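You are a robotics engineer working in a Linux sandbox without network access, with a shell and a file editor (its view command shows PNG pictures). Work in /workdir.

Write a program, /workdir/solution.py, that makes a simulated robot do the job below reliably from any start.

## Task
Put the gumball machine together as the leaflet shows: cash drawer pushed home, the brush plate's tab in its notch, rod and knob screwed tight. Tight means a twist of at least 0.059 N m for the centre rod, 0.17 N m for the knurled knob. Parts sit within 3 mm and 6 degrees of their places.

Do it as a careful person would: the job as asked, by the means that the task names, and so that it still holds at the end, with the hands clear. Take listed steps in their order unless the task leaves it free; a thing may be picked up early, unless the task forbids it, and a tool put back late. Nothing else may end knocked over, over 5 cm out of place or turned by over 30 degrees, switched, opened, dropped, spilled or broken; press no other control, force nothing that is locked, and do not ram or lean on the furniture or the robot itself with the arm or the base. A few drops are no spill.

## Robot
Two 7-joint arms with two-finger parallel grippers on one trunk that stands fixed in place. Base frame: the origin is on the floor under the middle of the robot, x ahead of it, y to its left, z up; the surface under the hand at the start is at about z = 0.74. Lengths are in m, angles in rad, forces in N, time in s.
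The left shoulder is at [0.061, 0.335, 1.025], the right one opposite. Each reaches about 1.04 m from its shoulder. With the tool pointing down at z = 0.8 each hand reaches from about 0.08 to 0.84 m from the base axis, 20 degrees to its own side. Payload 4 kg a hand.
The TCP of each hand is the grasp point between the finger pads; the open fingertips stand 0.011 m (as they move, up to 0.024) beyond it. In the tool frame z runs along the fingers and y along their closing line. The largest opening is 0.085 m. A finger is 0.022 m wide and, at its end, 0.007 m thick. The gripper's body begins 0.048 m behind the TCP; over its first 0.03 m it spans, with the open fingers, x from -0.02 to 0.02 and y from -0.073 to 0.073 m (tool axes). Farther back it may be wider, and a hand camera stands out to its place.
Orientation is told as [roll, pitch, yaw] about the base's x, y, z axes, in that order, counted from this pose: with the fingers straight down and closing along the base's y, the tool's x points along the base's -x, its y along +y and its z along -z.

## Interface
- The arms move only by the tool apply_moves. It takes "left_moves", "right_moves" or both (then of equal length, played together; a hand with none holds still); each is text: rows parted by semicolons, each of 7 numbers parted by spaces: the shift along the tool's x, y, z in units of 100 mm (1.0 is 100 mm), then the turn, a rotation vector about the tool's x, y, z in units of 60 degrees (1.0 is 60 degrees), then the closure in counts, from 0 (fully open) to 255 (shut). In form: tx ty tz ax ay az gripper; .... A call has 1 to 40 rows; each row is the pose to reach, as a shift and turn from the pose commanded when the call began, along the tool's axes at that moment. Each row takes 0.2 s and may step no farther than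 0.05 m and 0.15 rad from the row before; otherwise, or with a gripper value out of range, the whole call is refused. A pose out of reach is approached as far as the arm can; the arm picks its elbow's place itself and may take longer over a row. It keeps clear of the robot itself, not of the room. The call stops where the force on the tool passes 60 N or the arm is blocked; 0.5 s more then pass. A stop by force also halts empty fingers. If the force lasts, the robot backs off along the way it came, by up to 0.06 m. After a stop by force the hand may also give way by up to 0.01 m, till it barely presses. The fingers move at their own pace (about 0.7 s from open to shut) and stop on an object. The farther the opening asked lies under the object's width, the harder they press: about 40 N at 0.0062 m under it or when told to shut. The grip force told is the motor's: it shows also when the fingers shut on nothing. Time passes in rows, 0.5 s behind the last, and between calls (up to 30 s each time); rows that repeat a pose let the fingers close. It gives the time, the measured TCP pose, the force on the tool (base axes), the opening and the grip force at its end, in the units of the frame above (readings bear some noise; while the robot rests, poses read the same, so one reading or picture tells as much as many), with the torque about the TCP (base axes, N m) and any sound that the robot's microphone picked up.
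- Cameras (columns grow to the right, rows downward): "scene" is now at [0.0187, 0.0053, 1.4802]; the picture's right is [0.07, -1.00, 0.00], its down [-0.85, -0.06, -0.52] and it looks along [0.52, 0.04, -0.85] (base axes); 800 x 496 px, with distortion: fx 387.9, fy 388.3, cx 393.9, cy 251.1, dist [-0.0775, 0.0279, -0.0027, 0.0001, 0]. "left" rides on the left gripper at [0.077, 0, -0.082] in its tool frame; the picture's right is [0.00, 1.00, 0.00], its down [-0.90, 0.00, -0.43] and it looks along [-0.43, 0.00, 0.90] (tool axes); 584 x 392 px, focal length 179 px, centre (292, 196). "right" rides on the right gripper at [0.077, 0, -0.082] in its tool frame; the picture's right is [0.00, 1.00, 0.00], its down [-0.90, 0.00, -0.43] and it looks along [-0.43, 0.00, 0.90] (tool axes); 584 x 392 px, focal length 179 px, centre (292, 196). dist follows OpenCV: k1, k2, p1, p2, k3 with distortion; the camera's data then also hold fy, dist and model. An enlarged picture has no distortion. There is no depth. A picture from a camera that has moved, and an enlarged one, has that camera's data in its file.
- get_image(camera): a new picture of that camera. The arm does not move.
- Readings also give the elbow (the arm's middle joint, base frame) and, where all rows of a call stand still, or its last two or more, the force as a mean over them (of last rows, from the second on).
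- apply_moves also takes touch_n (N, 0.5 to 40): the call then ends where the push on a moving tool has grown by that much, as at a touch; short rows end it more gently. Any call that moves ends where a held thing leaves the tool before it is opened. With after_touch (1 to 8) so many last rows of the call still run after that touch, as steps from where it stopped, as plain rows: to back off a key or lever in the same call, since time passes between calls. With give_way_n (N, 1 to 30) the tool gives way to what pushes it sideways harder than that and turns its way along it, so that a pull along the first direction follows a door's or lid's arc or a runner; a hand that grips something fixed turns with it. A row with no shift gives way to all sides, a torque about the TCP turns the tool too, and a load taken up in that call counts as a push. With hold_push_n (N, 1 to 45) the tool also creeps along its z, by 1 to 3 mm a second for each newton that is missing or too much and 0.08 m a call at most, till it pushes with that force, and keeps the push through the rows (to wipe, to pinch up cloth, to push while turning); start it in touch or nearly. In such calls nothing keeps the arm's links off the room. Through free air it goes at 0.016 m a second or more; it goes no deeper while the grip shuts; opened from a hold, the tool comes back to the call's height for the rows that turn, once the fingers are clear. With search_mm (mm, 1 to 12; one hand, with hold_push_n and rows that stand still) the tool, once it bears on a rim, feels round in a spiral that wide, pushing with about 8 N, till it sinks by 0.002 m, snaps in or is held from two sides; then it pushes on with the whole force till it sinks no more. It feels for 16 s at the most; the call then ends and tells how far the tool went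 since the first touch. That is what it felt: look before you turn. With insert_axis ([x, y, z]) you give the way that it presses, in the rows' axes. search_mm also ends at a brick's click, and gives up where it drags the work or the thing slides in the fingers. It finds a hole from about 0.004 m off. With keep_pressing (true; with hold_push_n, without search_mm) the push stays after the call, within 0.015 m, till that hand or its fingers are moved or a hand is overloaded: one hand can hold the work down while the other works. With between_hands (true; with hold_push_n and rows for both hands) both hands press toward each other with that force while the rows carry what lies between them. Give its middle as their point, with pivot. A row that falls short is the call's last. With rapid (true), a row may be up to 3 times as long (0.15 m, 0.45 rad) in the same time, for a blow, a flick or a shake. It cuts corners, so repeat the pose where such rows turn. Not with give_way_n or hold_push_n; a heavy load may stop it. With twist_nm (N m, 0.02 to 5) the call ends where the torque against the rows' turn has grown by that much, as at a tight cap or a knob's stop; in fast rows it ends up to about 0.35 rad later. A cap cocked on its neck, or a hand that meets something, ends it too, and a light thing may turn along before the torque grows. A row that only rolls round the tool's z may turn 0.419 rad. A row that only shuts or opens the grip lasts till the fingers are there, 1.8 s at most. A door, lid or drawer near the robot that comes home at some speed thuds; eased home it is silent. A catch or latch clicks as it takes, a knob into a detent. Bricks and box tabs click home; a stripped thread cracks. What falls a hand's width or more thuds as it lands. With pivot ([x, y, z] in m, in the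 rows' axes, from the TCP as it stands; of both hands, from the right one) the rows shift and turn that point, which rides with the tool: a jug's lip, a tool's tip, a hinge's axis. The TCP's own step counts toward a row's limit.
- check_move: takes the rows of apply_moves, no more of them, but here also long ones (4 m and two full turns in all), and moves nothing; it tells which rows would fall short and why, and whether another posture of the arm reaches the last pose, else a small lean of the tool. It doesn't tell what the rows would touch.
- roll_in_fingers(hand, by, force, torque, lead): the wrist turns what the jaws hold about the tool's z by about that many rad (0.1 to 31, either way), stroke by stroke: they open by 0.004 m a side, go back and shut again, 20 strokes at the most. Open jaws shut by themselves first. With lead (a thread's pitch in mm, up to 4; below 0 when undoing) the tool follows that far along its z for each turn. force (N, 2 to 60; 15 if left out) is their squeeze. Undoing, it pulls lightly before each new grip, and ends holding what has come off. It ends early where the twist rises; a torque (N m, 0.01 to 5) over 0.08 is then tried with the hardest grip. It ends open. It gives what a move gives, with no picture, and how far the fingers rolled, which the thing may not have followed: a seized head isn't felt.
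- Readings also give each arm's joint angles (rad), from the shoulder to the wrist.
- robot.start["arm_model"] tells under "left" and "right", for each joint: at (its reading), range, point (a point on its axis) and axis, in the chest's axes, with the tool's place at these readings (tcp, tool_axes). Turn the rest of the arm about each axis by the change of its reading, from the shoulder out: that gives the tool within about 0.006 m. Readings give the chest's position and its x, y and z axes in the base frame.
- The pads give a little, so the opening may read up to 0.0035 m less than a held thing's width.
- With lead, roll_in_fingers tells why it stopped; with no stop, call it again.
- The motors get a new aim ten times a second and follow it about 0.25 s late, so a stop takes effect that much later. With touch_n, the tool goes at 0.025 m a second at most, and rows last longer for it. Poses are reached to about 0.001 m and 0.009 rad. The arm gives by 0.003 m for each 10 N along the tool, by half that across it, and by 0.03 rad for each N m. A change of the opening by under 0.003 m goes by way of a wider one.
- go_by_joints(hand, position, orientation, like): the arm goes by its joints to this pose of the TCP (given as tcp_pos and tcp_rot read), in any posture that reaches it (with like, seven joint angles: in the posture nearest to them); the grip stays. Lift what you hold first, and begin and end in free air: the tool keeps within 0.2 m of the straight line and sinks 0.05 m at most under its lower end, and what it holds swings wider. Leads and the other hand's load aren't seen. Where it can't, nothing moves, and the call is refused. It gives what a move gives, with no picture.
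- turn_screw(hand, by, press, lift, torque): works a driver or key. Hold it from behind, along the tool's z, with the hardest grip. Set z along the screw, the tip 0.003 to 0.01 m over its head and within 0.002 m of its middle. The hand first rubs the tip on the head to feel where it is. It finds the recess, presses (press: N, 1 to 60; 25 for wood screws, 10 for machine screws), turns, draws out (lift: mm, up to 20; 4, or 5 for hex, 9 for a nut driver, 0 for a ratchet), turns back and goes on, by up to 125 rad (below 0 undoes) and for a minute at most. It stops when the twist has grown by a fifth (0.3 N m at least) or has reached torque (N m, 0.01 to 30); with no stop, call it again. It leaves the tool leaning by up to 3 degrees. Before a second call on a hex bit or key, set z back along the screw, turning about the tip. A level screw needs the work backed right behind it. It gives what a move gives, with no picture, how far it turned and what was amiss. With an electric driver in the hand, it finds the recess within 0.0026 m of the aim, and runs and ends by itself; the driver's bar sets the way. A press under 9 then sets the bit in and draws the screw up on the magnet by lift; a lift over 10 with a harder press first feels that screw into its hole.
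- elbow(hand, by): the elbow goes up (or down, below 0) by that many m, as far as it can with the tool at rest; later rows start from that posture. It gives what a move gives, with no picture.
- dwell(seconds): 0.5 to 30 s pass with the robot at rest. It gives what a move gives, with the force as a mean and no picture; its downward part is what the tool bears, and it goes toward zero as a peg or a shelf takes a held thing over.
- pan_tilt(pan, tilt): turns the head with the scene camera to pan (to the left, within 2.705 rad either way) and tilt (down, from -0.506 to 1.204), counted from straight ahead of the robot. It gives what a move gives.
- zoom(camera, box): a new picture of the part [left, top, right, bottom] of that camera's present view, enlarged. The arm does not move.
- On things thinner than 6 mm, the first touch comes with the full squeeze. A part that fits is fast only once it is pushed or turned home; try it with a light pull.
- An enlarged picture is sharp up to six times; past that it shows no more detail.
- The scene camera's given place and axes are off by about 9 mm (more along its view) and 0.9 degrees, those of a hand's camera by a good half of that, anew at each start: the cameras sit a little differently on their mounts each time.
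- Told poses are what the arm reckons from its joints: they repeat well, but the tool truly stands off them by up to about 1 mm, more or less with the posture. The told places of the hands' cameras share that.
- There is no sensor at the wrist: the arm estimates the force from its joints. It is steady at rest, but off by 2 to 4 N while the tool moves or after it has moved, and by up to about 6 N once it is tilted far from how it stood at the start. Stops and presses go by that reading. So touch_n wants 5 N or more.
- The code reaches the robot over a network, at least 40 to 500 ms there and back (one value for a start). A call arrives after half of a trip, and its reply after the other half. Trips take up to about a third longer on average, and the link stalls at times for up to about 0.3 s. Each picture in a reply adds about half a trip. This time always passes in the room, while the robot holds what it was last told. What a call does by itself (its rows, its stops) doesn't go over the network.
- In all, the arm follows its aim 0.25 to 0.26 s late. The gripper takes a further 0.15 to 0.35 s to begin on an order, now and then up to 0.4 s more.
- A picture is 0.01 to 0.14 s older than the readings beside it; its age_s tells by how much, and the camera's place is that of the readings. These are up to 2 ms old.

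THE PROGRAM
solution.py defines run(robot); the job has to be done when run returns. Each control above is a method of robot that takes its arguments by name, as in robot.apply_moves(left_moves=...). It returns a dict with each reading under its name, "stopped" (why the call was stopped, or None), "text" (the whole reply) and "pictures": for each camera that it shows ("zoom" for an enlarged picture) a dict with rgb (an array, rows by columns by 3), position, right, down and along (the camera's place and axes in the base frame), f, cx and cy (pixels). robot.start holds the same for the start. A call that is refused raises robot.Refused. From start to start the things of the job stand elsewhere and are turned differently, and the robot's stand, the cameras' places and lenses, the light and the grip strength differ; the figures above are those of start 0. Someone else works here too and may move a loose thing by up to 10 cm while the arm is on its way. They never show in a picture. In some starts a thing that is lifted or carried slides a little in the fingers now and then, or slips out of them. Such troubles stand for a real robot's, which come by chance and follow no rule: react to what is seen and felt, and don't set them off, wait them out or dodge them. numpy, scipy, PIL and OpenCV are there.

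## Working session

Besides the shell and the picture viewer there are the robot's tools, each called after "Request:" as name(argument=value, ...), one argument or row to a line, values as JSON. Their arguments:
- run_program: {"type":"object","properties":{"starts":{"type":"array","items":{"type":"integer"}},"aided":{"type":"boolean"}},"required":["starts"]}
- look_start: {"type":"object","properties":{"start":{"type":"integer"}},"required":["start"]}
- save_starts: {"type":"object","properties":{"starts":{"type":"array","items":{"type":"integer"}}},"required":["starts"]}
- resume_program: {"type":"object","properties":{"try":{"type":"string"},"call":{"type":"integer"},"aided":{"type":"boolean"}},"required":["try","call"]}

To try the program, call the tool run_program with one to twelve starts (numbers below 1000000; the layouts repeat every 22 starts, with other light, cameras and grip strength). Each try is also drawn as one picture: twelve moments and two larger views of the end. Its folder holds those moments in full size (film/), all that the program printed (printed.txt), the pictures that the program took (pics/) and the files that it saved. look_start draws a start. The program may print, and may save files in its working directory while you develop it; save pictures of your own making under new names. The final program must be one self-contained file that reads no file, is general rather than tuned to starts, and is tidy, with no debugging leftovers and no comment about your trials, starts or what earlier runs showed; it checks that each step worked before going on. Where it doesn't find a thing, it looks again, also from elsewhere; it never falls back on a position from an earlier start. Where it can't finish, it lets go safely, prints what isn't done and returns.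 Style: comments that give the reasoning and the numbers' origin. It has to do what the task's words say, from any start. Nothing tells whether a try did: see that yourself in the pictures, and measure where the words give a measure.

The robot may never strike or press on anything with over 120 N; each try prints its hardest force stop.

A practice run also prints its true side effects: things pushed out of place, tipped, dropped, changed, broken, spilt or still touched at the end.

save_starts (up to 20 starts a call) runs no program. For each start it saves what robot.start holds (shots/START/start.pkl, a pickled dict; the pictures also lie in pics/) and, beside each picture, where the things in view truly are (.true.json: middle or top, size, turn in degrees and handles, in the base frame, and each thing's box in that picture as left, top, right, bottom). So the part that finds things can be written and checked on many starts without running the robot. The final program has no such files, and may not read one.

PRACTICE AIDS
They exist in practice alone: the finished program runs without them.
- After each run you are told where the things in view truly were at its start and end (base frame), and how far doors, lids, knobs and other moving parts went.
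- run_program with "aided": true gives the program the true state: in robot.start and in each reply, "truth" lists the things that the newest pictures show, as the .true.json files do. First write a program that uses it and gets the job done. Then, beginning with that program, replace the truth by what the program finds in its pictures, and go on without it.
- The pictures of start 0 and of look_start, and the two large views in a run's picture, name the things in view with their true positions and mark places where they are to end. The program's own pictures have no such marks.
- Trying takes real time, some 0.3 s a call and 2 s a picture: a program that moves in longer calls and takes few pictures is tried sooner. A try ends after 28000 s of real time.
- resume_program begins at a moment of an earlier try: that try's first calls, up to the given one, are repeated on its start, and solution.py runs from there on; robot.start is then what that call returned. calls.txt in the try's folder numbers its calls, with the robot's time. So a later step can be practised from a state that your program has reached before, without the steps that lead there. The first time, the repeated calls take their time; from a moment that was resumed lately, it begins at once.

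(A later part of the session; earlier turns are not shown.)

View /workdir/pics/m1.png

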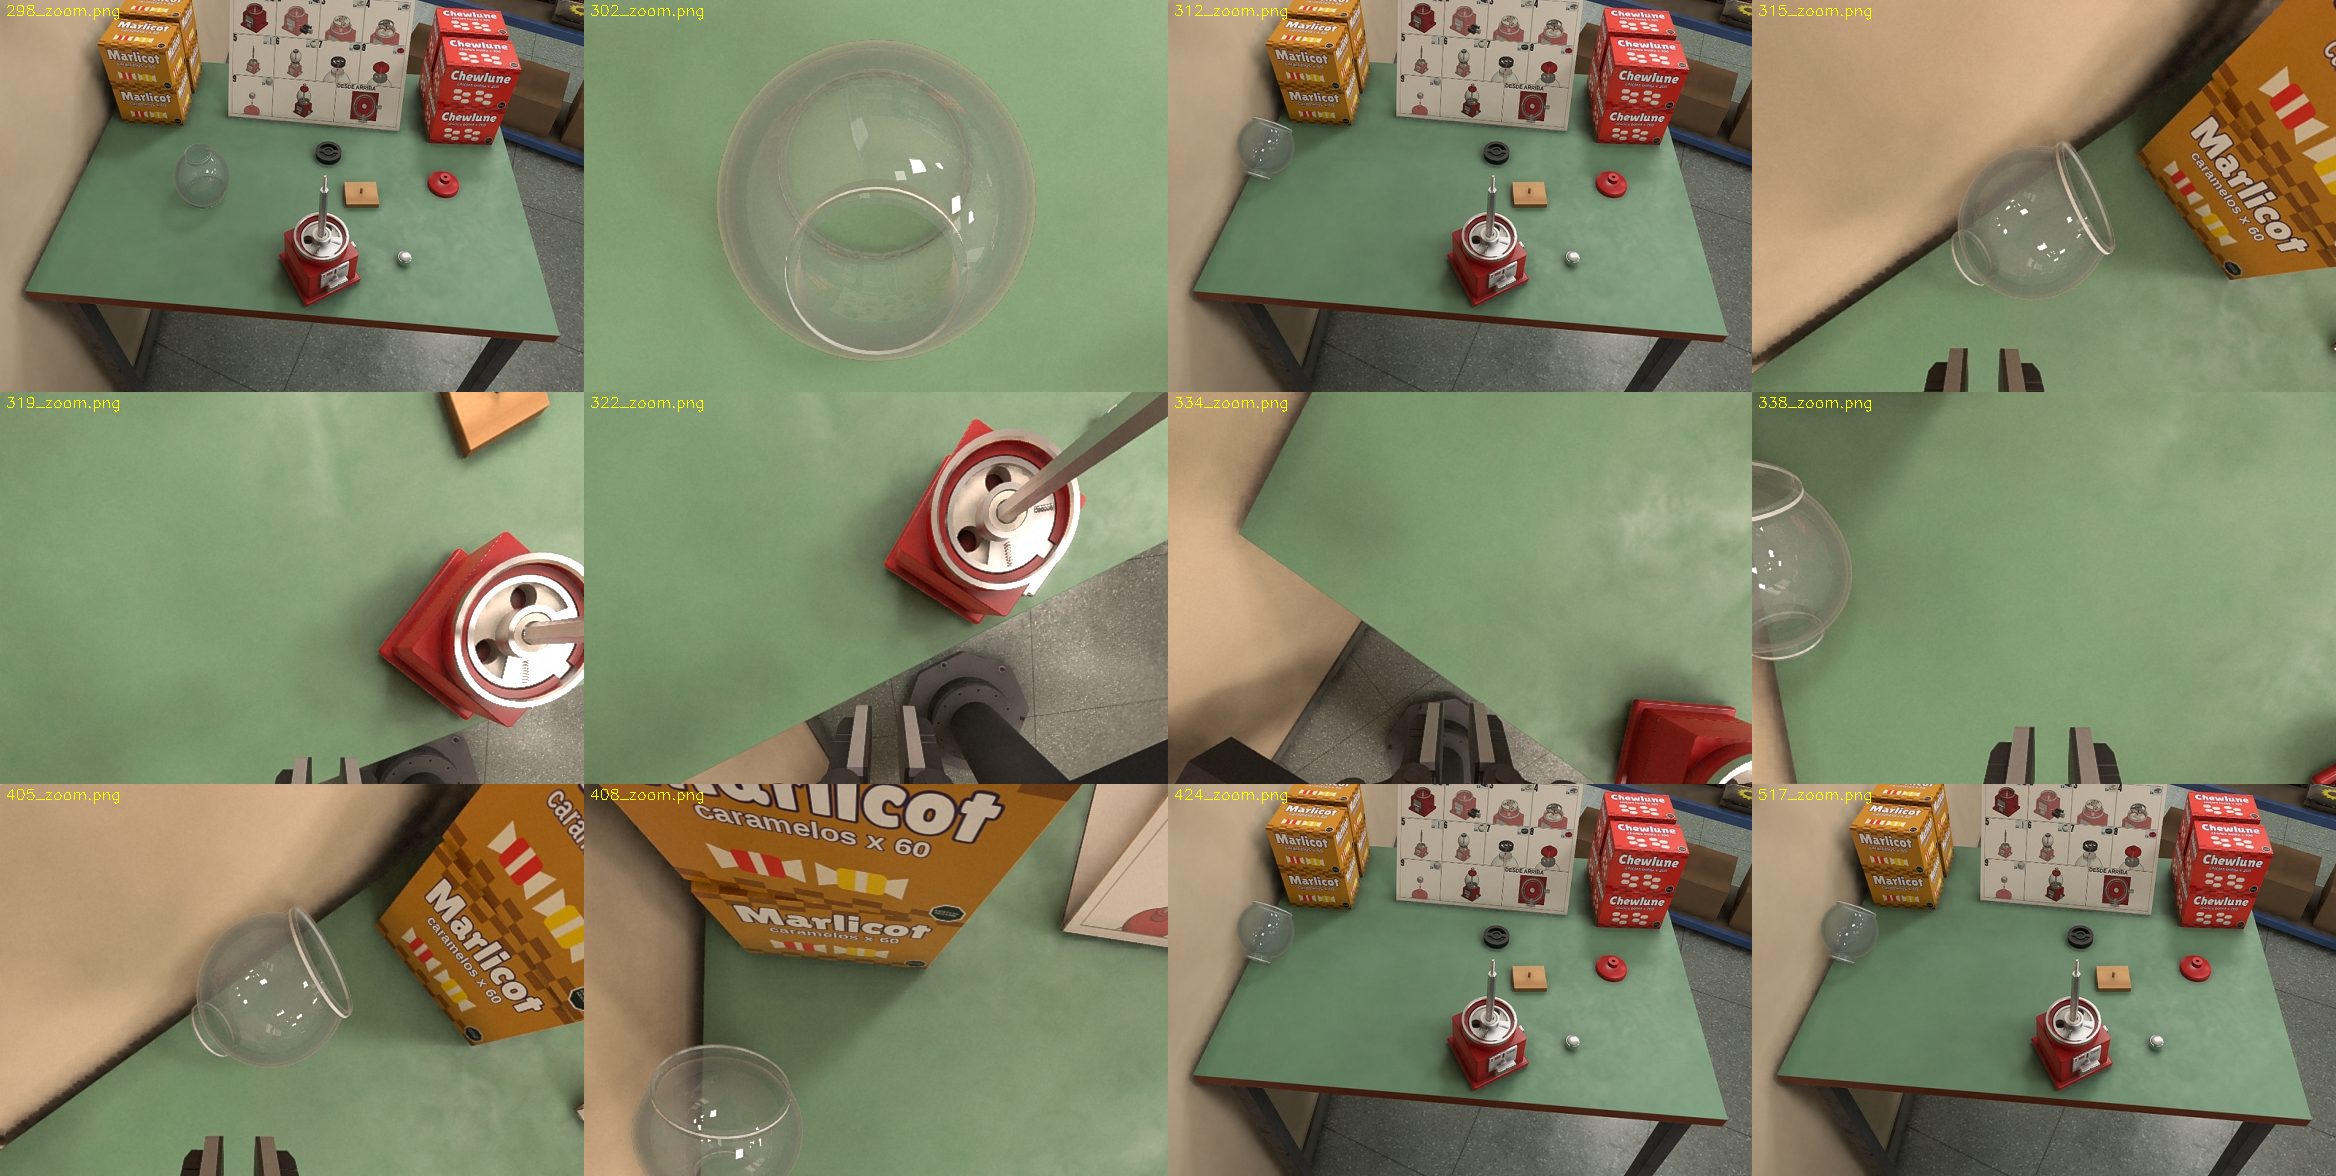

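```bash
cd /workdir; cat src/s7_scout.py | sed -n 1,275p
```

```text
# ---------------------------------------------------------------- keeping track

SEARCH = ('body', 'block', 'lid', 'wheel', 'drawer', 'ring', 'plate', 'globe', 'knob')  # the plainest first
# A part matches by 0.35 to 0.8 in the scene camera and by 0.5 to 0.9 in a hand's, less in the
# shade of the fingers; other things seldom by more than 0.3.
FAINT, LIKELY, SURE = 0.2, 0.28, 0.4
# The views for measuring a camera's mount: turn, tilt, height over the part, shift to the side.
# Turns tell the camera's place, heights and tilts its direction. The last repeats the first.
ROUND = ((0, 0, 0.05, 0), (2, 0, 0.05, 0), (-2, 0, 0.05, 0), (0, 0, 0.19, 0.09), (0, 0, 0.19, -0.09),
         (0, 0.55, 0.06, 0), (0, 0, 0.05, 0))
MOUNT_UNITS = np.array([MM, MM, MM, 0.002, 0.002, 0.002])


def surroundings(shape, pose, margin):
    """Points that span the part and a margin round it."""
    return (put(pose, shape.hull)[:, None] + margin * unit(np.arange(4) * np.pi / 2)).reshape(-1, 3)


class Scout:
    """Moves the arms about and knows where the things are."""

    def __init__(self, robot):
        self.robot = robot
        self.arms = [Arm(robot, side) for side in ('left', 'right')]
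        self.things = {}            # name: frame
        self.mounted = []           # the parts that are on the machine
        self.doubted = set()        # the things that may no longer be at their frames
        self.fallen = set()         # those that may no longer stand level on the table
        self.missed = set()         # those that a hunt has not found
        self.mistaken = []          # names and frames that a closer look has ruled out
        self.close_ups = {}         # name: the arm and the view that it was last inspected with
        self.scene_mount = np.zeros(6)
        self.scene_error = 0.035    # how far the scene camera errs on the table, till it is measured
        self.scene_box = None
        self.furnishings = 0        # a mask of all that the head sees but the table and the parts
        self.planner = None

    def go(self, arm, goal):
        """Takes a hand to the goal, with the other out of the way. An empty hand travels above
        all loose things, wherever they may have been put; a part is carried as low as it can be."""
        for other in self.arms:
            if other is not arm and not other.parked():
                self.travel(other, other.parking)
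        self.travel(arm, goal)

    def travel(self, arm, goal):
        lumps = laden(arm.load, arm.held) if arm.load else hand_lumps(arm.opening)
        least = min(arm.pose[2], goal[2]) if arm.load else TABLE + 0.19
        stopped = arm.play(self.planner.route(arm, goal, lumps, without(self.things, arm.load), least))
        if stopped:
            arm.exit = [arm.in_reach(shifted(arm.pose, 0.08 * UP))]
            raise Setback(f'the {arm.side} arm was stopped: {stopped}')

    def park(self):
        for arm in self.arms:
            if not arm.parked():
                if self.planner:
                    self.travel(arm, arm.parking)
                else:       # the hands begin above everything
                    arm.move(np.r_[0.52, 0.3 * arm.sign, 1.12, 0, 0, 0], arm.parking)
            arm.untwist()

    def look_at(self, point, arms=None):
        """Takes a hand to where it sees this point from above. Returns its arm."""
        plan = best_of(self.planner.lookouts(point, self.things, arms))
        if not plan:
            raise Setback('no hand can look at the machine', 'body')
        self.go(plan.arm, plan.grip)
        return plan.arm

    def pegged(self):
        """Whether the rod stands on its block, as it does at first."""
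        if 'rod' not in self.things:
            return True
        rod = self.things['rod']
        return ('rod' not in self.fallen and abs(rod[2, 3] - TABLE - PEG) < MM
                and apart(rod, self.things.get('block', rod)) < 0.01)

    def over_machine(self, name, pose):
        """Whether a part at this frame is on the machine, or would fall onto it."""
        ground = SHAPES[name].ground(pose)
        return ground[2, 3] > TABLE + 0.06 and apart(ground, self.things['body']) < 0.1

    def note(self, name, pose):
        """Notes a thing's frame, and those of the things that ride on it."""
        if name == 'body' and name in self.things:
            change = pose @ np.linalg.inv(self.things[name])
            self.things.update({part: change @ self.things[part] for part in self.mounted})
        if name == 'block' and self.pegged():
            self.things['rod'] = moved(pose, np.r_[PEG * UP, 0, 0, 0])
        self.things[name] = pose

    def doubt(self, name, dropped=None):
        """Has a thing looked for at the next survey. Till then it is steered round where it was,
        or under the frame that it has dropped from."""
        if name == 'rod' and self.pegged():
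            self.doubted.add('block')
        if name in self.mounted:
            self.mounted.remove(name)
            dropped = self.things[name]
        if dropped is not None and name in ORDER:
            ground = SHAPES[name].ground(dropped)
            ground[2, 3] = TABLE + PEG * (apart(ground, self.things['block']) < 0.03)
            self.things[name] = landing_of(name, self.things['body']) if self.over_machine(name, dropped) else ground
            self.fallen.add(name)
        self.doubted.add(name)
        self.mistaken = [entry for entry in self.mistaken if entry[0] not in self.doubted]

    def scene_view(self):
        """An enlarged picture of the table from the head."""
        self.park()
        if not self.scene_box:
            self.robot.pan_tilt(pan=0.1, tilt=0.85)
            whole = self.robot.get_image(camera='scene')['pictures']['scene']
            top = CELLS[Table(View(whole, camera_of(whole), self.scene_mount), {}).top > 0]
            top = top[norm(top[:, :2], axis=1) < 1.05]
            self.scene_box = zoom_box(whole, camera_of(whole), np.r_[top - 0.03 * UP, top + 0.1 * UP])
        picture = self.robot.zoom(camera='scene', box=self.scene_box)['pictures']['zoom']
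        view = View(picture, camera_of(picture), self.scene_mount)
        view.blind = view.blind | self.furnishings
        return view

    def chart(self, view):
        table = Table(view, self.things)
        table.room -= self.scene_error
        self.planner = Planner(self.arms, table)

    def ruled_out(self, name, pose):
        middle = SHAPES[name].middle
        return any(name == other and norm(put(pose, middle) - put(place, middle)) < 0.015
                   for other, place in self.mistaken)

    def guesses(self, view, name, least):
        """The frames where this view shows the thing at least so well, the best first."""
        view.hide(without(self.things, name, *(self.mounted if name == 'body' else ['rod'] * (name == 'block'))))
        found = [entry for rest in SHAPES[name].rests[:None if name in self.fallen else 1]
                 for entry in candidates(view, name, self.planner.table, rest)]
        return [pose for match, pose in sorted(found, key=lambda entry: -entry[0])
                if match > least and not self.ruled_out(name, pose)][:3]

    def sightings(self, view, name):
        """Where the head sees a thing, unless that is where it is known to be; the best first."""
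        shape, known, match = SHAPES[name], self.things.get(name), 0
        if name == 'rod' and (self.pegged() or name not in self.doubted):
            return []       # too thin for the head to watch
        if name in self.fallen and name in self.doubted:
            return [known] * bool(self.over_machine(name, known)) + self.guesses(view, name, LIKELY)
        if known is not None:
            view.focus(known, self.things)
            match = view.match(shape, settle_on(view, shape, known, 0.003 + self.scene_error))[0]
        return self.guesses(view, name, max(LIKELY, match + 0.1)) if match < SURE else []

    def survey(self):
        """Looks over the table. What is new, has moved or is in doubt is then inspected by a hand."""
        view = self.scene_view()
        self.chart(view)
        self.doubted |= set(SEARCH) - set(self.things)
        known, news = dict(self.things), {}
        for name in (*SEARCH, 'rod'):
            news[name] = [] if name in self.mounted else self.sightings(view, name)
            if news[name]:
                self.note(name, news[name][0])
        if not any(news.values()) and not self.doubted:
            # While all parts are accounted for, the rest can be told from them.
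            if not self.scene_error:
                rest = largest((view.colours['other'] > 0.5) & (view.cover(self.things, 8) == 0))
                self.furnishings = cv2.dilate(rest.astype(np.uint8), np.ones((7, 7), np.uint8))
            return
        self.chart(view)
        for name, poses in news.items():
            if poses and not any(self.inspect(name, pose) for pose in poses):
                if name in known:
                    self.note(name, known[name])
                else:
                    del self.things[name]
            if name in self.doubted:
                self.hunt(name)
        self.chart(view)

    def inspect(self, name, guess):
        """Has a hand look at the thing from above. Returns whether it is there."""
        if self.ruled_out(name, guess):
            return False
        pose = self.measure_fallen(name, guess) if name in self.fallen else self.measure(name, guess)
        if pose is None:
            self.mistaken.append((name, guess))
            return False
        self.note(name, pose)
        self.doubted.discard(name)
        self.missed.discard(name)
        # A part that stands on its thread may be held by it, and is not lifted off again.
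        if name in THREAD and self.over_machine(name, pose) and lean_of(pose) < LEVEL:
            landing = landing_of(name, self.things['body'])
            if apart(pose, landing) < THREAD[name] and pose[2, 3] < landing[2, 3] + 0.002:
                self.mounted.append(name)
                self.fallen.discard(name)
        return True

    def measure(self, name, guess):
        """The frame of a thing that stands level near the guess, or None."""
        # Under the globe the body hardly shows, but the machine's top marks its axis as well.
        mark = next((top for top in ('lid', 'ring', 'globe') if name == 'body' and top in self.mounted), name)
        shape, aim = (SHAPES[name], guess) if mark == name else (MOUNTED[mark], seat_of(mark, guess))
        span = 0.012 + self.scene_error
        for plan in self.planner.lookouts(put(aim, shape.height * UP), self.things):
            self.go(plan.arm, plan.grip)
            view = plan.arm.view(surroundings(shape, aim, span))
            view.focus(aim, without(self.things, name, *self.mounted))
            pose = locate(view, shape, aim, span, settle_on if plan.arm.calibrated else at_any_height)
            if view.match(shape, pose)[0] < SURE:
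                break
            if mark in ('body', 'plate'):
                pose = front_of(view, pose) if mark == 'body' else turned_to_fit(view, shape, pose)
            if pose is not None:
                self.close_ups[mark] = (plan.arm, view)
                return upright(pose[:2, 3], yaw_of(pose if mark == name else guess), guess[2, 3])
        return None

    def propped(self, view, name, pose):
        """The frame of a fallen part, with another lean if it is round or has something to lean on."""
        shape = SHAPES[name]
        if shape.ball and lying(pose):
            leans = np.c_[np.zeros((2, 3)), pose[:3, :2].T]
            return view.fit(shape, pose, np.r_[SLIDE, LIFT, leans], (4, 2.5, 1.5, 0.8))
        if all(apart(shape.ground(pose), place) > shape.spread(pose) + SHAPES[other].radius
               for other, place in without(self.things, name).items()):
            return pose
        return loosened(view, shape, pose)

    def measure_fallen(self, name, guess):
        """The frame of a part that lies in any way near the guess, or None."""
        shape, ground = SHAPES[name], SHAPES[name].ground(guess)
        size = max(shape.radius, shape.height / 2)
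        # In a wider search, any long edge nearby would outweigh a small part.
        span, reach = min(0.03, 0.8 * size), size + 0.03
        # From a little in front of it, its sides show as well.
        for plan in self.planner.lookouts(put(ground, shape.middle) - 0.04 * unit(0.0), self.things)[:1]:
            self.go(plan.arm, plan.grip)
            view = plan.arm.view(put(ground, corners(-reach, reach, -reach, reach, 0, shape.height)))
            view.hide(around(self.things, name, ground))
            pose = view.best(shape, (self.propped(view, name, locate(view, shape, ground @ rest, span))
                                     for rest in shape.rests))
            match, shown = view.match(shape, pose)
            # The straight edges of cartons and leaflet match a rod fairly well, but have table on one side
            # at most. A part at the table's edge still has more than that.
            bare = view.bareness(shape, pose, without(self.things, name))
            if match > SURE and shown > 0.6 and bare > (0.75 if name == 'rod' else 0.5):
                return turned_to_fit(view, shape, pose) if name == 'plate' else pose
        return None

    def hunt(self, name):
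        """Looks with the hands for a thing: where it was, and from there all over the table."""
        spots = CELLS[::50, ::50][self.planner.table.top[::50, ::50] > -0.04]
        if name in self.things:
            if self.inspect(name, self.things[name]):
                return
            self.fallen |= {name} & set(ORDER)
            start = self.things[name][:3, 3]
        else:       # what the head has never seen is most likely behind the body
            start = self.things['body'][:3, 3] * [1.15, 1.15, 1] if 'body' in self.things else spots.mean(axis=0)
        for spot in sorted(spots, key=lambda spot: norm(spot - start)):
            for plan in self.planner.lookouts(spot, self.things)[:1]:
                self.go(plan.arm, plan.grip)
                view = plan.arm.view(spot + corners(-0.15, 0.15, -0.15, 0.15, 0, 0))
                if any(self.inspect(name, pose) for pose in self.guesses(view, name, LIKELY)):
                    return
        if name in self.missed:
            raise GiveUp(f'the {name} is nowhere on the table')
        self.missed.add(name)
        raise Setback(f'the {name} is not to be found', name)

    def calibrate(self, arm):
        """Measures the mount of a hand's camera: only the true one lets views from all round
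```

```bash
cd /workdir; sed -n 1,290p src/s6_plan.py
```

```text
# ---------------------------------------------------------------- planning

ORDER = ('drawer', 'wheel', 'plate', 'rod', 'globe', 'ring', 'lid', 'knob')

# How a part is gripped: its width there, and the opening to come with; the height of the lowest
# corner of the fingertips, and the middle of the contact, in the part's frame; the headings, as
# first and step from the part's x, or None for any; the greatest tilt with which it is mounted.
Grip = namedtuple('Grip', 'width opening low point headings lean')
GRIPS = dict(
    body=Grip(0.014, 0.036, 0.086, (0, 0, 0.094), None, 0.3),                   # by its post
    drawer=Grip(0.013, 0.034, 0.004, (0.0445, 0, 0.012), (0, np.pi), 0.3),      # by its handle
    wheel=Grip(0.024, 0.044, 0.013, (0, 0, 0.020), None, 0.3),                  # by the hubs,
    plate=Grip(0.033, 0.050, 0.0045, (0, 0, 0.010), (0, np.pi / 2), 0.15),      # clear of the springs
    rod=Grip(0.012, 0.032, 0.074, (0, 0, 0.092), (np.pi / 2, np.pi / 3), 0.6),  # across the flats
    globe=Grip(0.052, 0.076, 0.102, (0, 0, 0.108), None, 0.3),                  # by its neck
    ring=Grip(0.060, 0.080, 0.002, (0, 0, 0.008), None, 0.15),
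    lid=Grip(0.022, 0.042, 0.0175, (0, 0, 0.022), None, 0.15),                  # by its boss
    knob=Grip(0.0245, 0.046, 0.004, (0, 0, 0.009), None, 0.0))

# Heights of a part's foot over the body's, found by touch: when home, and when it hovers clear of
# the stud that it goes over. Rod and knob bear on their threads this much above home.
SEAT = dict(drawer=0.012, wheel=0.078, plate=0.089, rod=0.104, globe=0.094, ring=0.1975, lid=0.205, knob=0.231)
HOVER = dict(drawer=0.020, wheel=0.122, plate=0.122, rod=0.150, globe=0.250, ring=0.248, lid=0.248, knob=0.248)
THREAD = dict(rod=0.006, knob=0.006)
PITCH = 0.001
STROKE = 0.8        # how far the wrist turns at a stroke when the fingers screw
# The drawer's middle before the body's axis: hovering clear of the plinth, with its end on the
# plinth's lip, far enough in to stay when let go, and home.
DRAWER_CLEAR, DRAWER_LIP, DRAWER_IN, DRAWER_HOME = 0.120, 0.1055, 0.050, 0.0242
BACK = 0.075        # a hand comes from this far behind its grip, where its camera sees all the part
RAISE = 0.035       # a part is lifted straight up by this, which also frees the rod from its peg
TILTS = (0, 0.15, -0.15, 0.3, -0.3, 0.45, 0.6, 0.75)
SLANTS = (0.65, -0.65, 0.92, -0.92, 1.12, -1.12, 1.57, -1.57)
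STEEP = 1.2         # tilted less against a part's axis, the hand clears the table when that stands

Plan = namedtuple('Plan', 'cost arm grip goal')     # goal: the frame that the part is carried to


def seat_of(name, body, height=None, out=DRAWER_HOME, yaw=0.0):
    """A part's frame on the body, home unless told otherwise."""
    return body @ upright((out * (name == 'drawer'), 0), yaw, SEAT[name] if height is None else height)


def landing_of(name, body, yaw=0.0):
    """A part's frame when it has been lowered onto the body, and is not yet screwed."""
    return seat_of(name, body, SEAT[name] + THREAD.get(name, 0), yaw=yaw)


def on_thread(view, name, pose, axis):
    """The frame of a part that stands on its thread. A picture hardly tells how far it is screwed in,
    so it is slid along the line of sight to where that passes the machine's axis."""
    sight = put(pose, GRIPS[name].point[2] * UP) - view.eye
    frames = (moved(pose, np.r_[sight * (TABLE + height - pose[2, 3]) / sight[2], 0, 0, 0])
              for height in SEAT[name] + np.linspace(0, THREAD[name], 7))
    return min(frames, key=lambda place: apart(place, axis))


def standoff(tilt):
    """How far out on the drawer's handle a leaning finger has to go to keep off the drawer's
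    front, which stands 13 mm over the handle's middle."""
    return max(0.013 * abs(np.tan(tilt)) + 0.012 / np.cos(tilt) - 0.0135, 0)


def grip_pose(name, part, heading, tilt, beside=np.inf):
    """The pose that grips a standing part. The pads are 22 mm wide, so a tilt lowers one of their
    corners. That one is kept at its height, and brought toward the middle of the contact. The
    other stays within beside of the part's axis."""
    grip, slope = GRIPS[name], abs(tilt)
    height = grip.low + 0.011 * np.sin(slope)
    x, ahead = 0, min(0.009 * np.sin(slope), beside - 0.011 * np.cos(slope))
    if name == 'drawer':
        x, ahead = grip.point[0] + standoff(tilt), (grip.point[2] - height) * np.tan(slope)
    tips = put(part, np.array([x, 0, height])) + np.sign(tilt) * ahead * unit(heading)
    return backed(np.r_[tips, heading, tilt, 0], fingertip(grip.width))


def grip_poses(name, part, azimuth, lean):
    """The poses that grip a part as it is, tilted against its axis by lean at the most."""
    grip, shape, fall = GRIPS[name], SHAPES[name], lean_of(part)
    if fall > np.pi - TIPPED:       # on its head, it is gripped as though that were its foot
        part = turned(part, put(part, shape.middle), np.pi * part[:3, 1])
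    headings = azimuth - yaw_of(part) + steps(2.4, 0.3)
    if TIPPED < lean_of(part):
        headings = np.arctan2(part[2, 1], part[2, 0]) + np.array([0, np.pi])
    elif grip.headings:
        headings = grip.headings[0] + np.arange(0, 6.28, grip.headings[1])
    # A part that has tipped over is gripped so that the hand clears the table before and after
    # it has turned the part by a quarter.
    tilts, beside = (SLANTS, shape.radius - 0.0015) if fall > TIPPED else (TILTS, np.inf)
    return [pose_of(part @ tool_frame(grip_pose(name, np.eye(4), heading, tilt, beside)), azimuth)
            for heading, tilt in product(headings, tilts)
            if abs(tilt) <= lean and (name != 'drawer' or standoff(tilt) < 0.01)]


def righted(part, grip):
    """The axes with which a part, gripped so, is set down again. One on its head is laid on its
    side first. One that lies so that it can only be gripped squarely stays on its side."""
    tool = tool_frame(grip)
    if lean_of(part) > np.pi - TIPPED:
        return spin(-np.sign(grip[4]) * np.pi / 2 * tool[:3, 1]) @ part[:3, :3]
    return np.eye(3) if tool[:3, 2] @ part[:3, 2] < -np.cos(STEEP) else part[:3, :3]


def rise_of(name, part):
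    """How far a part is lifted straight up. One that has tipped over needs room to swing."""
    return RAISE + GRIPS[name].point[2] * (lean_of(part) > TIPPED)


def part_lumps(name, pose):
    """A part as flat lumps along its foot."""
    lumps = []
    for x, y, length, width, rounding, _ in SHAPES[name].columns:
        short = max(min(length, width), 0.008 * (length > 0))
        spots = product(*(np.linspace(-1, 1, 2 * int(np.ceil(size / 0.03)) + 1) * size if size > 0 else [0]
                          for size in (length - short, width - short)))
        lumps += [(x + u, y + v, 0, rounding + 1.25 * short, 0) for u, v in spots]
    return placed(pose, np.array(lumps))


def placed(pose, lumps):
    return np.c_[put(pose, lumps[:, :3]), lumps[:, 3:]]


def along(poses, lumps):
    """The lumps of a hand and its load, at each of these poses."""
    return np.array([placed(tool_frame(pose), lumps) for pose in poses])


def laden(name, held):
    return np.r_[hand_lumps(GRIPS[name].width), part_lumps(name, held)]


def gaps(lumps, things):
    """For each pose's lumps, how far they keep from these things (name: frame) or over them."""
    least = np.full(lumps.shape[:-2], 1.0)
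    for name, pose in things.items():
        columns = SHAPES[name].columns
        local = put(np.linalg.inv(pose), lumps[..., None, :3])
        beside = norm(np.maximum(abs(local[..., :2] - columns[:, :2]) - columns[:, 2:4], 0), axis=-1)
        beyond = np.maximum(local[..., 2] - columns[:, 5], -local[..., 2])
        gap = np.maximum(beside - columns[:, 4] - lumps[..., 3:4], beyond - lumps[..., 4:])
        least = np.minimum(least, gap.min(axis=(-2, -1)))
    return least


def without(things, *names):
    return {name: pose for name, pose in things.items() if name not in names}


def around(things, name, pose):
    """The things that a hand at this part has to keep clear of: not those that it sits on."""
    return {other: place for other, place in things.items()
            if other != name and (name == 'drawer' or apart(place, pose) > 0.03)}


def cheapest(plans):
    return min(plans, key=lambda plan: plan.cost, default=None)


def ranked(plans):
    """The plans that are possible, the best first."""
    return sorted((plan for plan in plans if plan.cost < np.inf), key=lambda plan: plan.cost)


def distinct(plans, by_heading):
    """The first of these plans for each arm and tilt, and for each heading too if asked."""
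    firsts = {}
    for plan in plans:
        firsts.setdefault((plan.arm.side, round(plan.grip[4], 2), round(plan.grip[3], 2) * by_heading), plan)
    return list(firsts.values())


def best_of(plans):
    return next(iter(ranked(plans)), None)


class Planner:
    """Chooses grips, places and ways. things always maps names to frames."""

    def __init__(self, arms, table):
        self.arms, self.table = arms, table

    def room(self, lumps):
        return (lookup(self.table.room, lumps) - lumps[..., 3]).min(axis=-1)

    def price(self, arm, poses, lumps, things):
        """What speaks against these poses: little room, tilt, a wound wrist. Infinite if they
        are out of reach or touch something."""
        if not all(arm.reaches(pose) for pose in poses):
            return np.inf
        swept = along(poses, lumps)
        # The chart of tall things errs on the safe side: the leaflet leans away.
        gap = min(gaps(swept, things).min(), self.room(swept).min() + 0.005)
        # The fingers may come near the table, the rest of the hand may not.
        over = swept[..., 2] - swept[..., 4] - TABLE - 0.005 * (swept[..., 4] > 0.015)
        if gap < 0.004 or over[swept[..., 4] > 0].min() < 0:
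            return np.inf
        return (40 * max(0.022 - gap, 0) + abs(poses[0][4]) + 2 * abs(poses[0][5])
                + 0.05 * (poses[0][3] - arm.azimuth(poses[0])) ** 2)

    def lookouts(self, point, things, arms=None):
        """Plans to look at this point from above all loose things, each from another side; the
        best first."""
        plans = []
        for arm, turn in product(arms or self.arms, (0, 0.7, -0.7)):
            poses = [look_pose(point, arm.azimuth(point) + turn, tilt, max(z - point[2], 0.1))
                     for tilt, z in product((0.25, 0.5, 0.7, 0.9), (0.94, 1.03))]
            unparking = 0.1 * arm.parked()
            plans.append(cheapest(Plan(self.price(arm, [pose], hand_lumps(0.085), things) + pose[2] + unparking,
                                       arm, pose, None) for pose in poses))
        return ranked(plans)

    def sighting(self, arm, hovers, base, things):
        """A pose near one of the hovering ones, from which the camera sees the base past the held part."""
        lumps, others, options = laden(arm.load, arm.held), without(things, arm.load), []
        sides = (0, 0.04, -0.04, 0.08, -0.08, 0.14, -0.14)
        for hover, back, side, rise in product(hovers, (0.045, 0.025), sides, (0.005, 0.04, 0.08)):
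            shift = rise * UP - back * unit(hover[3]) + side * unit(hover[3] + np.pi / 2)
            pose = shifted(hover, shift)
            if self.price(arm, [pose], lumps, others) < np.inf:
                hidden = 1 - arm.would_see(pose, MOUNTED[base], things[base])
                # Seen end on, the grey rod hardly shows before the grey parts under it.
                end_on = max(0.035 - apart(tool_frame(pose) @ arm.camera, things[base]), 0) * (base == 'rod')
                options.append(Plan(norm(shift) + hidden ** 3 + 3 * end_on, arm, pose, None))
        return cheapest(options).grip if options else hovers[0]

    def screwing(self, name, things):
        """A plan to turn a part that sits on its thread, with room for the wrist's strokes."""
        part, plans = things[name], []
        for arm, turn in product(self.arms, steps(1.5, 0.5)):
            poses = [grip_pose(name, part, arm.azimuth(part[:3, 3]) + turn + stroke, 0)
                     for stroke in (0, -STROKE, STROKE)]
            cost = self.price(arm, poses, hand_lumps(GRIPS[name].opening), around(things, name, part))
            plans.append(Plan(cost, arm, poses[0], None))
        return best_of(plans)

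    def grips(self, name, part, things, lean=np.inf):
        """The ways to pick this part up, the best first."""
        grip, plans = GRIPS[name], []
        lumps = np.r_[hand_lumps(grip.opening), hand_lumps(grip.width)]
        for arm in self.arms:
            for pose in grip_poses(name, part, arm.azimuth(part[:3, 3]), lean):
                poses = [pose, backed(pose, BACK / 2), backed(pose, BACK), shifted(pose, rise_of(name, part) * UP)]
                cost = self.price(arm, poses, lumps, around(things, name, part))
                # With a finger between its springs, the plate has little play.
                cost += 0.7 * (name == 'plate' and abs(wrap(pose[3] - yaw_of(part), np.pi)) < 0.1)
                plans.append(Plan(cost, arm, pose, None))
        return ranked(plans)

    def mounting(self, arm, name, held, things):
        """The cheapest way for this arm to mount a part that it holds so: cost and hovering frame."""
        body = things['body']
        if name == 'drawer':
            stops = [seat_of(name, body, HOVER[name], DRAWER_CLEAR), seat_of(name, body, out=DRAWER_LIP),
                     seat_of(name, body, out=0.08), seat_of(name, body, out=DRAWER_IN)]
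            poses = [arm.pose_for(stop, held) for stop in stops]
            poses.append(shifted(poses[0], 0.05 * UP))
            cost = max(self.price(arm, poses, hand_lumps(GRIPS[name].opening), without(things, name)),
                       self.price(arm, poses, laden(name, held), without(things, name, 'body')))
            # From behind the handle, the camera sees little of the drawer.
            return cost + 0.4 * (held[0, 0] > 0), stops[0]
        yaws = [0.0]
        if name != 'plate':
            yaws = (arm.azimuth(body[:3, 3]) - arm.pose_for(body, held)[3]) + np.array([0, 0.5, -0.5, 1, -1, 1.6, -1.6])
        beside = around(things, name, body)
        options = []
        for yaw in yaws:
            stops = [seat_of(name, body, height, yaw=yaw) for height in (HOVER[name], SEAT[name])]
            poses = [arm.pose_for(stop, held) for stop in stops]
            options.append((self.price(arm, poses, hand_lumps(GRIPS[name].opening), beside), stops[0]))
            if options[-1][0] < abs(poses[0][4]) + 0.05:
                break
        return min(options, key=lambda option: option[0])

    def direct(self, name, part, things):
        """The best plan to pick the part up and mount it in one go, or None."""
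        plans = []
        # A round part can be mounted with any heading, so one grip for each arm and tilt will do.
        for plan in distinct(self.grips(name, part, things, GRIPS[name].lean), name in ('drawer', 'plate')):
            cost, goal = self.mounting(plan.arm, name, np.linalg.inv(tool_frame(plan.grip)) @ part, things)
            plans.append(plan._replace(cost=plan.cost + cost, goal=goal))
        return best_of(plans)

    def nominal(self, arm, name, part, tilt):
        """Whether the arm reaches a part at this frame with its camera on the far side."""
        return arm.reaches(grip_pose(name, part, arm.azimuth(part[:3, 3]), tilt))

    def mounters(self, name, body):
        """The arms and tilts that reach over the body with this part."""
```

Request:
run_program(
  starts=[213,216,219,221],
)

```text
start 213: the program ran to its end; ended at 1273 s after 373 calls; force stops 0; side effects: none; picture: runs/060_start213/film.png
truly, at the start (base frame, m): gumball machine body middle [0.694, 0.07, 0.797], turned 47.0 degrees; cash drawer middle [0.549, -0.086, 0.752], turned -21.0 degrees; dispensing wheel middle [0.543, 0.275, 0.753], turned 18.0 degrees; brush plate middle [0.556, 0.412, 0.747], turned 32.0 degrees; machine globe middle [0.739, 0.274, 0.796], turned 88.0 degrees; top ring middle [0.524, 0.071, 0.746], turned -15.0 degrees; machine lid middle [0.52, -0.274, 0.753], turned -73.0 degrees; centre rod middle [0.689, -0.139, 0.819], turned -117.0 degrees; knurled knob middle [0.502, -0.012, 0.749], turned 5.0 degrees; peg block middle [0.689, -0.139, 0.753], turned -117.0 degrees
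truly, at the end (base frame, m): gumball machine body middle [0.591, 0.015, 0.797], turned 47.0 degrees; cash drawer middle [0.604, 0.036, 0.764], turned 47.0 degrees; dispensing wheel middle [0.587, 0.019, 0.831], turned -6.0 degrees; brush plate middle [0.59, 0.017, 0.836], turned 48.0 degrees; machine globe middle [0.587, 0.019, 0.89], turned 63.0 degrees; top ring middle [0.587, 0.019, 0.944], turned -22.0 degrees; machine lid middle [0.587, 0.019, 0.958], turned -47.0 degrees; centre rod middle [0.587, 0.019, 0.912], turned -112.0 degrees; knurled knob middle [0.587, 0.019, 0.98], turned 11.0 degrees; gumball refill carton middle [0.93, -0.265, 0.89], turned -91.0 degrees
Trying again: the left arm was stopped: it fell short.
Trying again: the left arm was stopped: it fell short.
The gumball machine is put together.

start 216: the program ran to its end; ended at 1022 s after 293 calls; force stops 0; side effects: none; picture: runs/060_start216/film.png
truly, at the start (base frame, m): gumball machine body middle [0.575, 0.101, 0.797], turned -51.0 degrees; cash drawer middle [0.531, -0.042, 0.752], turned 4.0 degrees; dispensing wheel middle [0.753, 0.262, 0.753], turned -19.0 degrees; brush plate middle [0.564, 0.306, 0.747], turned 16.0 degrees; machine globe middle [0.721, 0.416, 0.796], turned 67.0 degrees; top ring middle [0.598, -0.34, 0.746], turned -59.0 degrees; machine lid middle [0.581, -0.23, 0.753], turned -136.0 degrees; centre rod middle [0.754, -0.133, 0.819], turned -126.0 degrees; knurled knob middle [0.489, -0.124, 0.749], turned -69.0 degrees
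truly, at the end (base frame, m): gumball machine body middle [0.574, 0.101, 0.797], turned -50.0 degrees; cash drawer middle [0.594, 0.086, 0.764], turned -50.0 degrees; dispensing wheel middle [0.579, 0.105, 0.831], turned -38.0 degrees; brush plate middle [0.577, 0.103, 0.836], turned -50.0 degrees; machine globe middle [0.578, 0.105, 0.89], turned 156.0 degrees; top ring middle [0.578, 0.105, 0.944], turned 15.0 degrees; machine lid middle [0.579, 0.105, 0.958], turned -117.0 degrees; centre rod middle [0.579, 0.105, 0.912], turned -50.0 degrees; knurled knob middle [0.579, 0.105, 0.98], turned -143.0 degrees; gumball refill carton middle [0.88, -0.315, 0.89], turned -91.0 degrees; toffee carton middle [0.88, 0.425, 0.89], turned -93.0 degrees
The gumball machine is put together.

start 219: the program ran to its end; ended at 1077 s after 328 calls; force stops 0; side effects: none; picture: runs/060_start219/film.png
truly, at the start (base frame, m): gumball machine body middle [0.555, 0.03, 0.797], turned -165.0 degrees; cash drawer middle [0.579, -0.133, 0.752], turned 166.0 degrees; dispensing wheel middle [0.581, 0.365, 0.753], turned -172.0 degrees; brush plate middle [0.448, 0.326, 0.747], turned 90.0 degrees; machine globe middle [0.737, 0.127, 0.796], turned -84.0 degrees; top ring middle [0.547, 0.251, 0.746], turned -17.0 degrees; machine lid middle [0.765, -0.005, 0.753], turned -35.0 degrees; centre rod middle [0.689, -0.168, 0.819], turned -89.0 degrees; knurled knob middle [0.608, -0.224, 0.749], turned 164.0 degrees; peg block middle [0.689, -0.168, 0.753], turned -89.0 degrees
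truly, at the end (base frame, m): gumball machine body middle [0.555, 0.03, 0.797], turned -165.0 degrees; cash drawer middle [0.533, 0.018, 0.764], turned -165.0 degrees; dispensing wheel middle [0.556, 0.024, 0.831], turned 157.0 degrees; brush plate middle [0.556, 0.027, 0.836], turned -166.0 degrees; machine globe middle [0.556, 0.024, 0.89], turned -100.0 degrees; top ring middle [0.557, 0.024, 0.944], turned -42.0 degrees; machine lid middle [0.557, 0.024, 0.958], turned -46.0 degrees; centre rod middle [0.556, 0.024, 0.912], turned -55.0 degrees; knurled knob middle [0.556, 0.024, 0.98], turned 79.0 degrees; gumball refill carton middle [0.88, -0.315, 0.89], turned -91.0 degrees; toffee carton middle [0.88, 0.425, 0.89], turned -93.0 degrees
Trying again: the wheel has slipped out of the fingers.
The gumball machine is put together.

start 221: the program ran to its end; ended at 1169 s after 352 calls; force stops 0; side effects: none; picture: runs/060_start221/film.png
truly, at the start (base frame, m): gumball machine body middle [0.656, 0.186, 0.797], turned 36.0 degrees; cash drawer middle [0.794, -0.173, 0.752], turned 28.0 degrees; dispensing wheel middle [0.82, 0.109, 0.753], turned -153.0 degrees; brush plate middle [0.539, 0.417, 0.747], turned -106.0 degrees; machine globe middle [0.704, 0.433, 0.796], turned -161.0 degrees; top ring middle [0.494, -0.059, 0.746], turned -124.0 degrees; machine lid middle [0.564, -0.193, 0.753], turned 100.0 degrees; centre rod middle [0.658, -0.033, 0.819], turned -120.0 degrees; knurled knob middle [0.496, -0.136, 0.749], turned 2.0 degrees; peg block middle [0.658, -0.033, 0.753], turned -120.0 degrees
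truly, at the end (base frame, m): gumball machine body middle [0.656, 0.186, 0.797], turned 36.0 degrees; cash drawer middle [0.672, 0.204, 0.764], turned 36.0 degrees; dispensing wheel middle [0.653, 0.19, 0.831], turned -132.0 degrees; brush plate middle [0.654, 0.188, 0.836], turned 37.0 degrees; machine globe middle [0.653, 0.19, 0.89], turned 176.0 degrees; top ring middle [0.653, 0.19, 0.944], turned -27.0 degrees; machine lid middle [0.653, 0.191, 0.958], turned 132.0 degrees; centre rod middle [0.653, 0.19, 0.912], turned -104.0 degrees; knurled knob middle [0.653, 0.19, 0.98], turned -64.0 degrees; gumball refill carton middle [0.93, -0.265, 0.89], turned -91.0 degrees
Trying again: the ring has slipped out of the fingers.
Trying again: the knob has slipped out of the fingers.
The gumball machine is put together.
```

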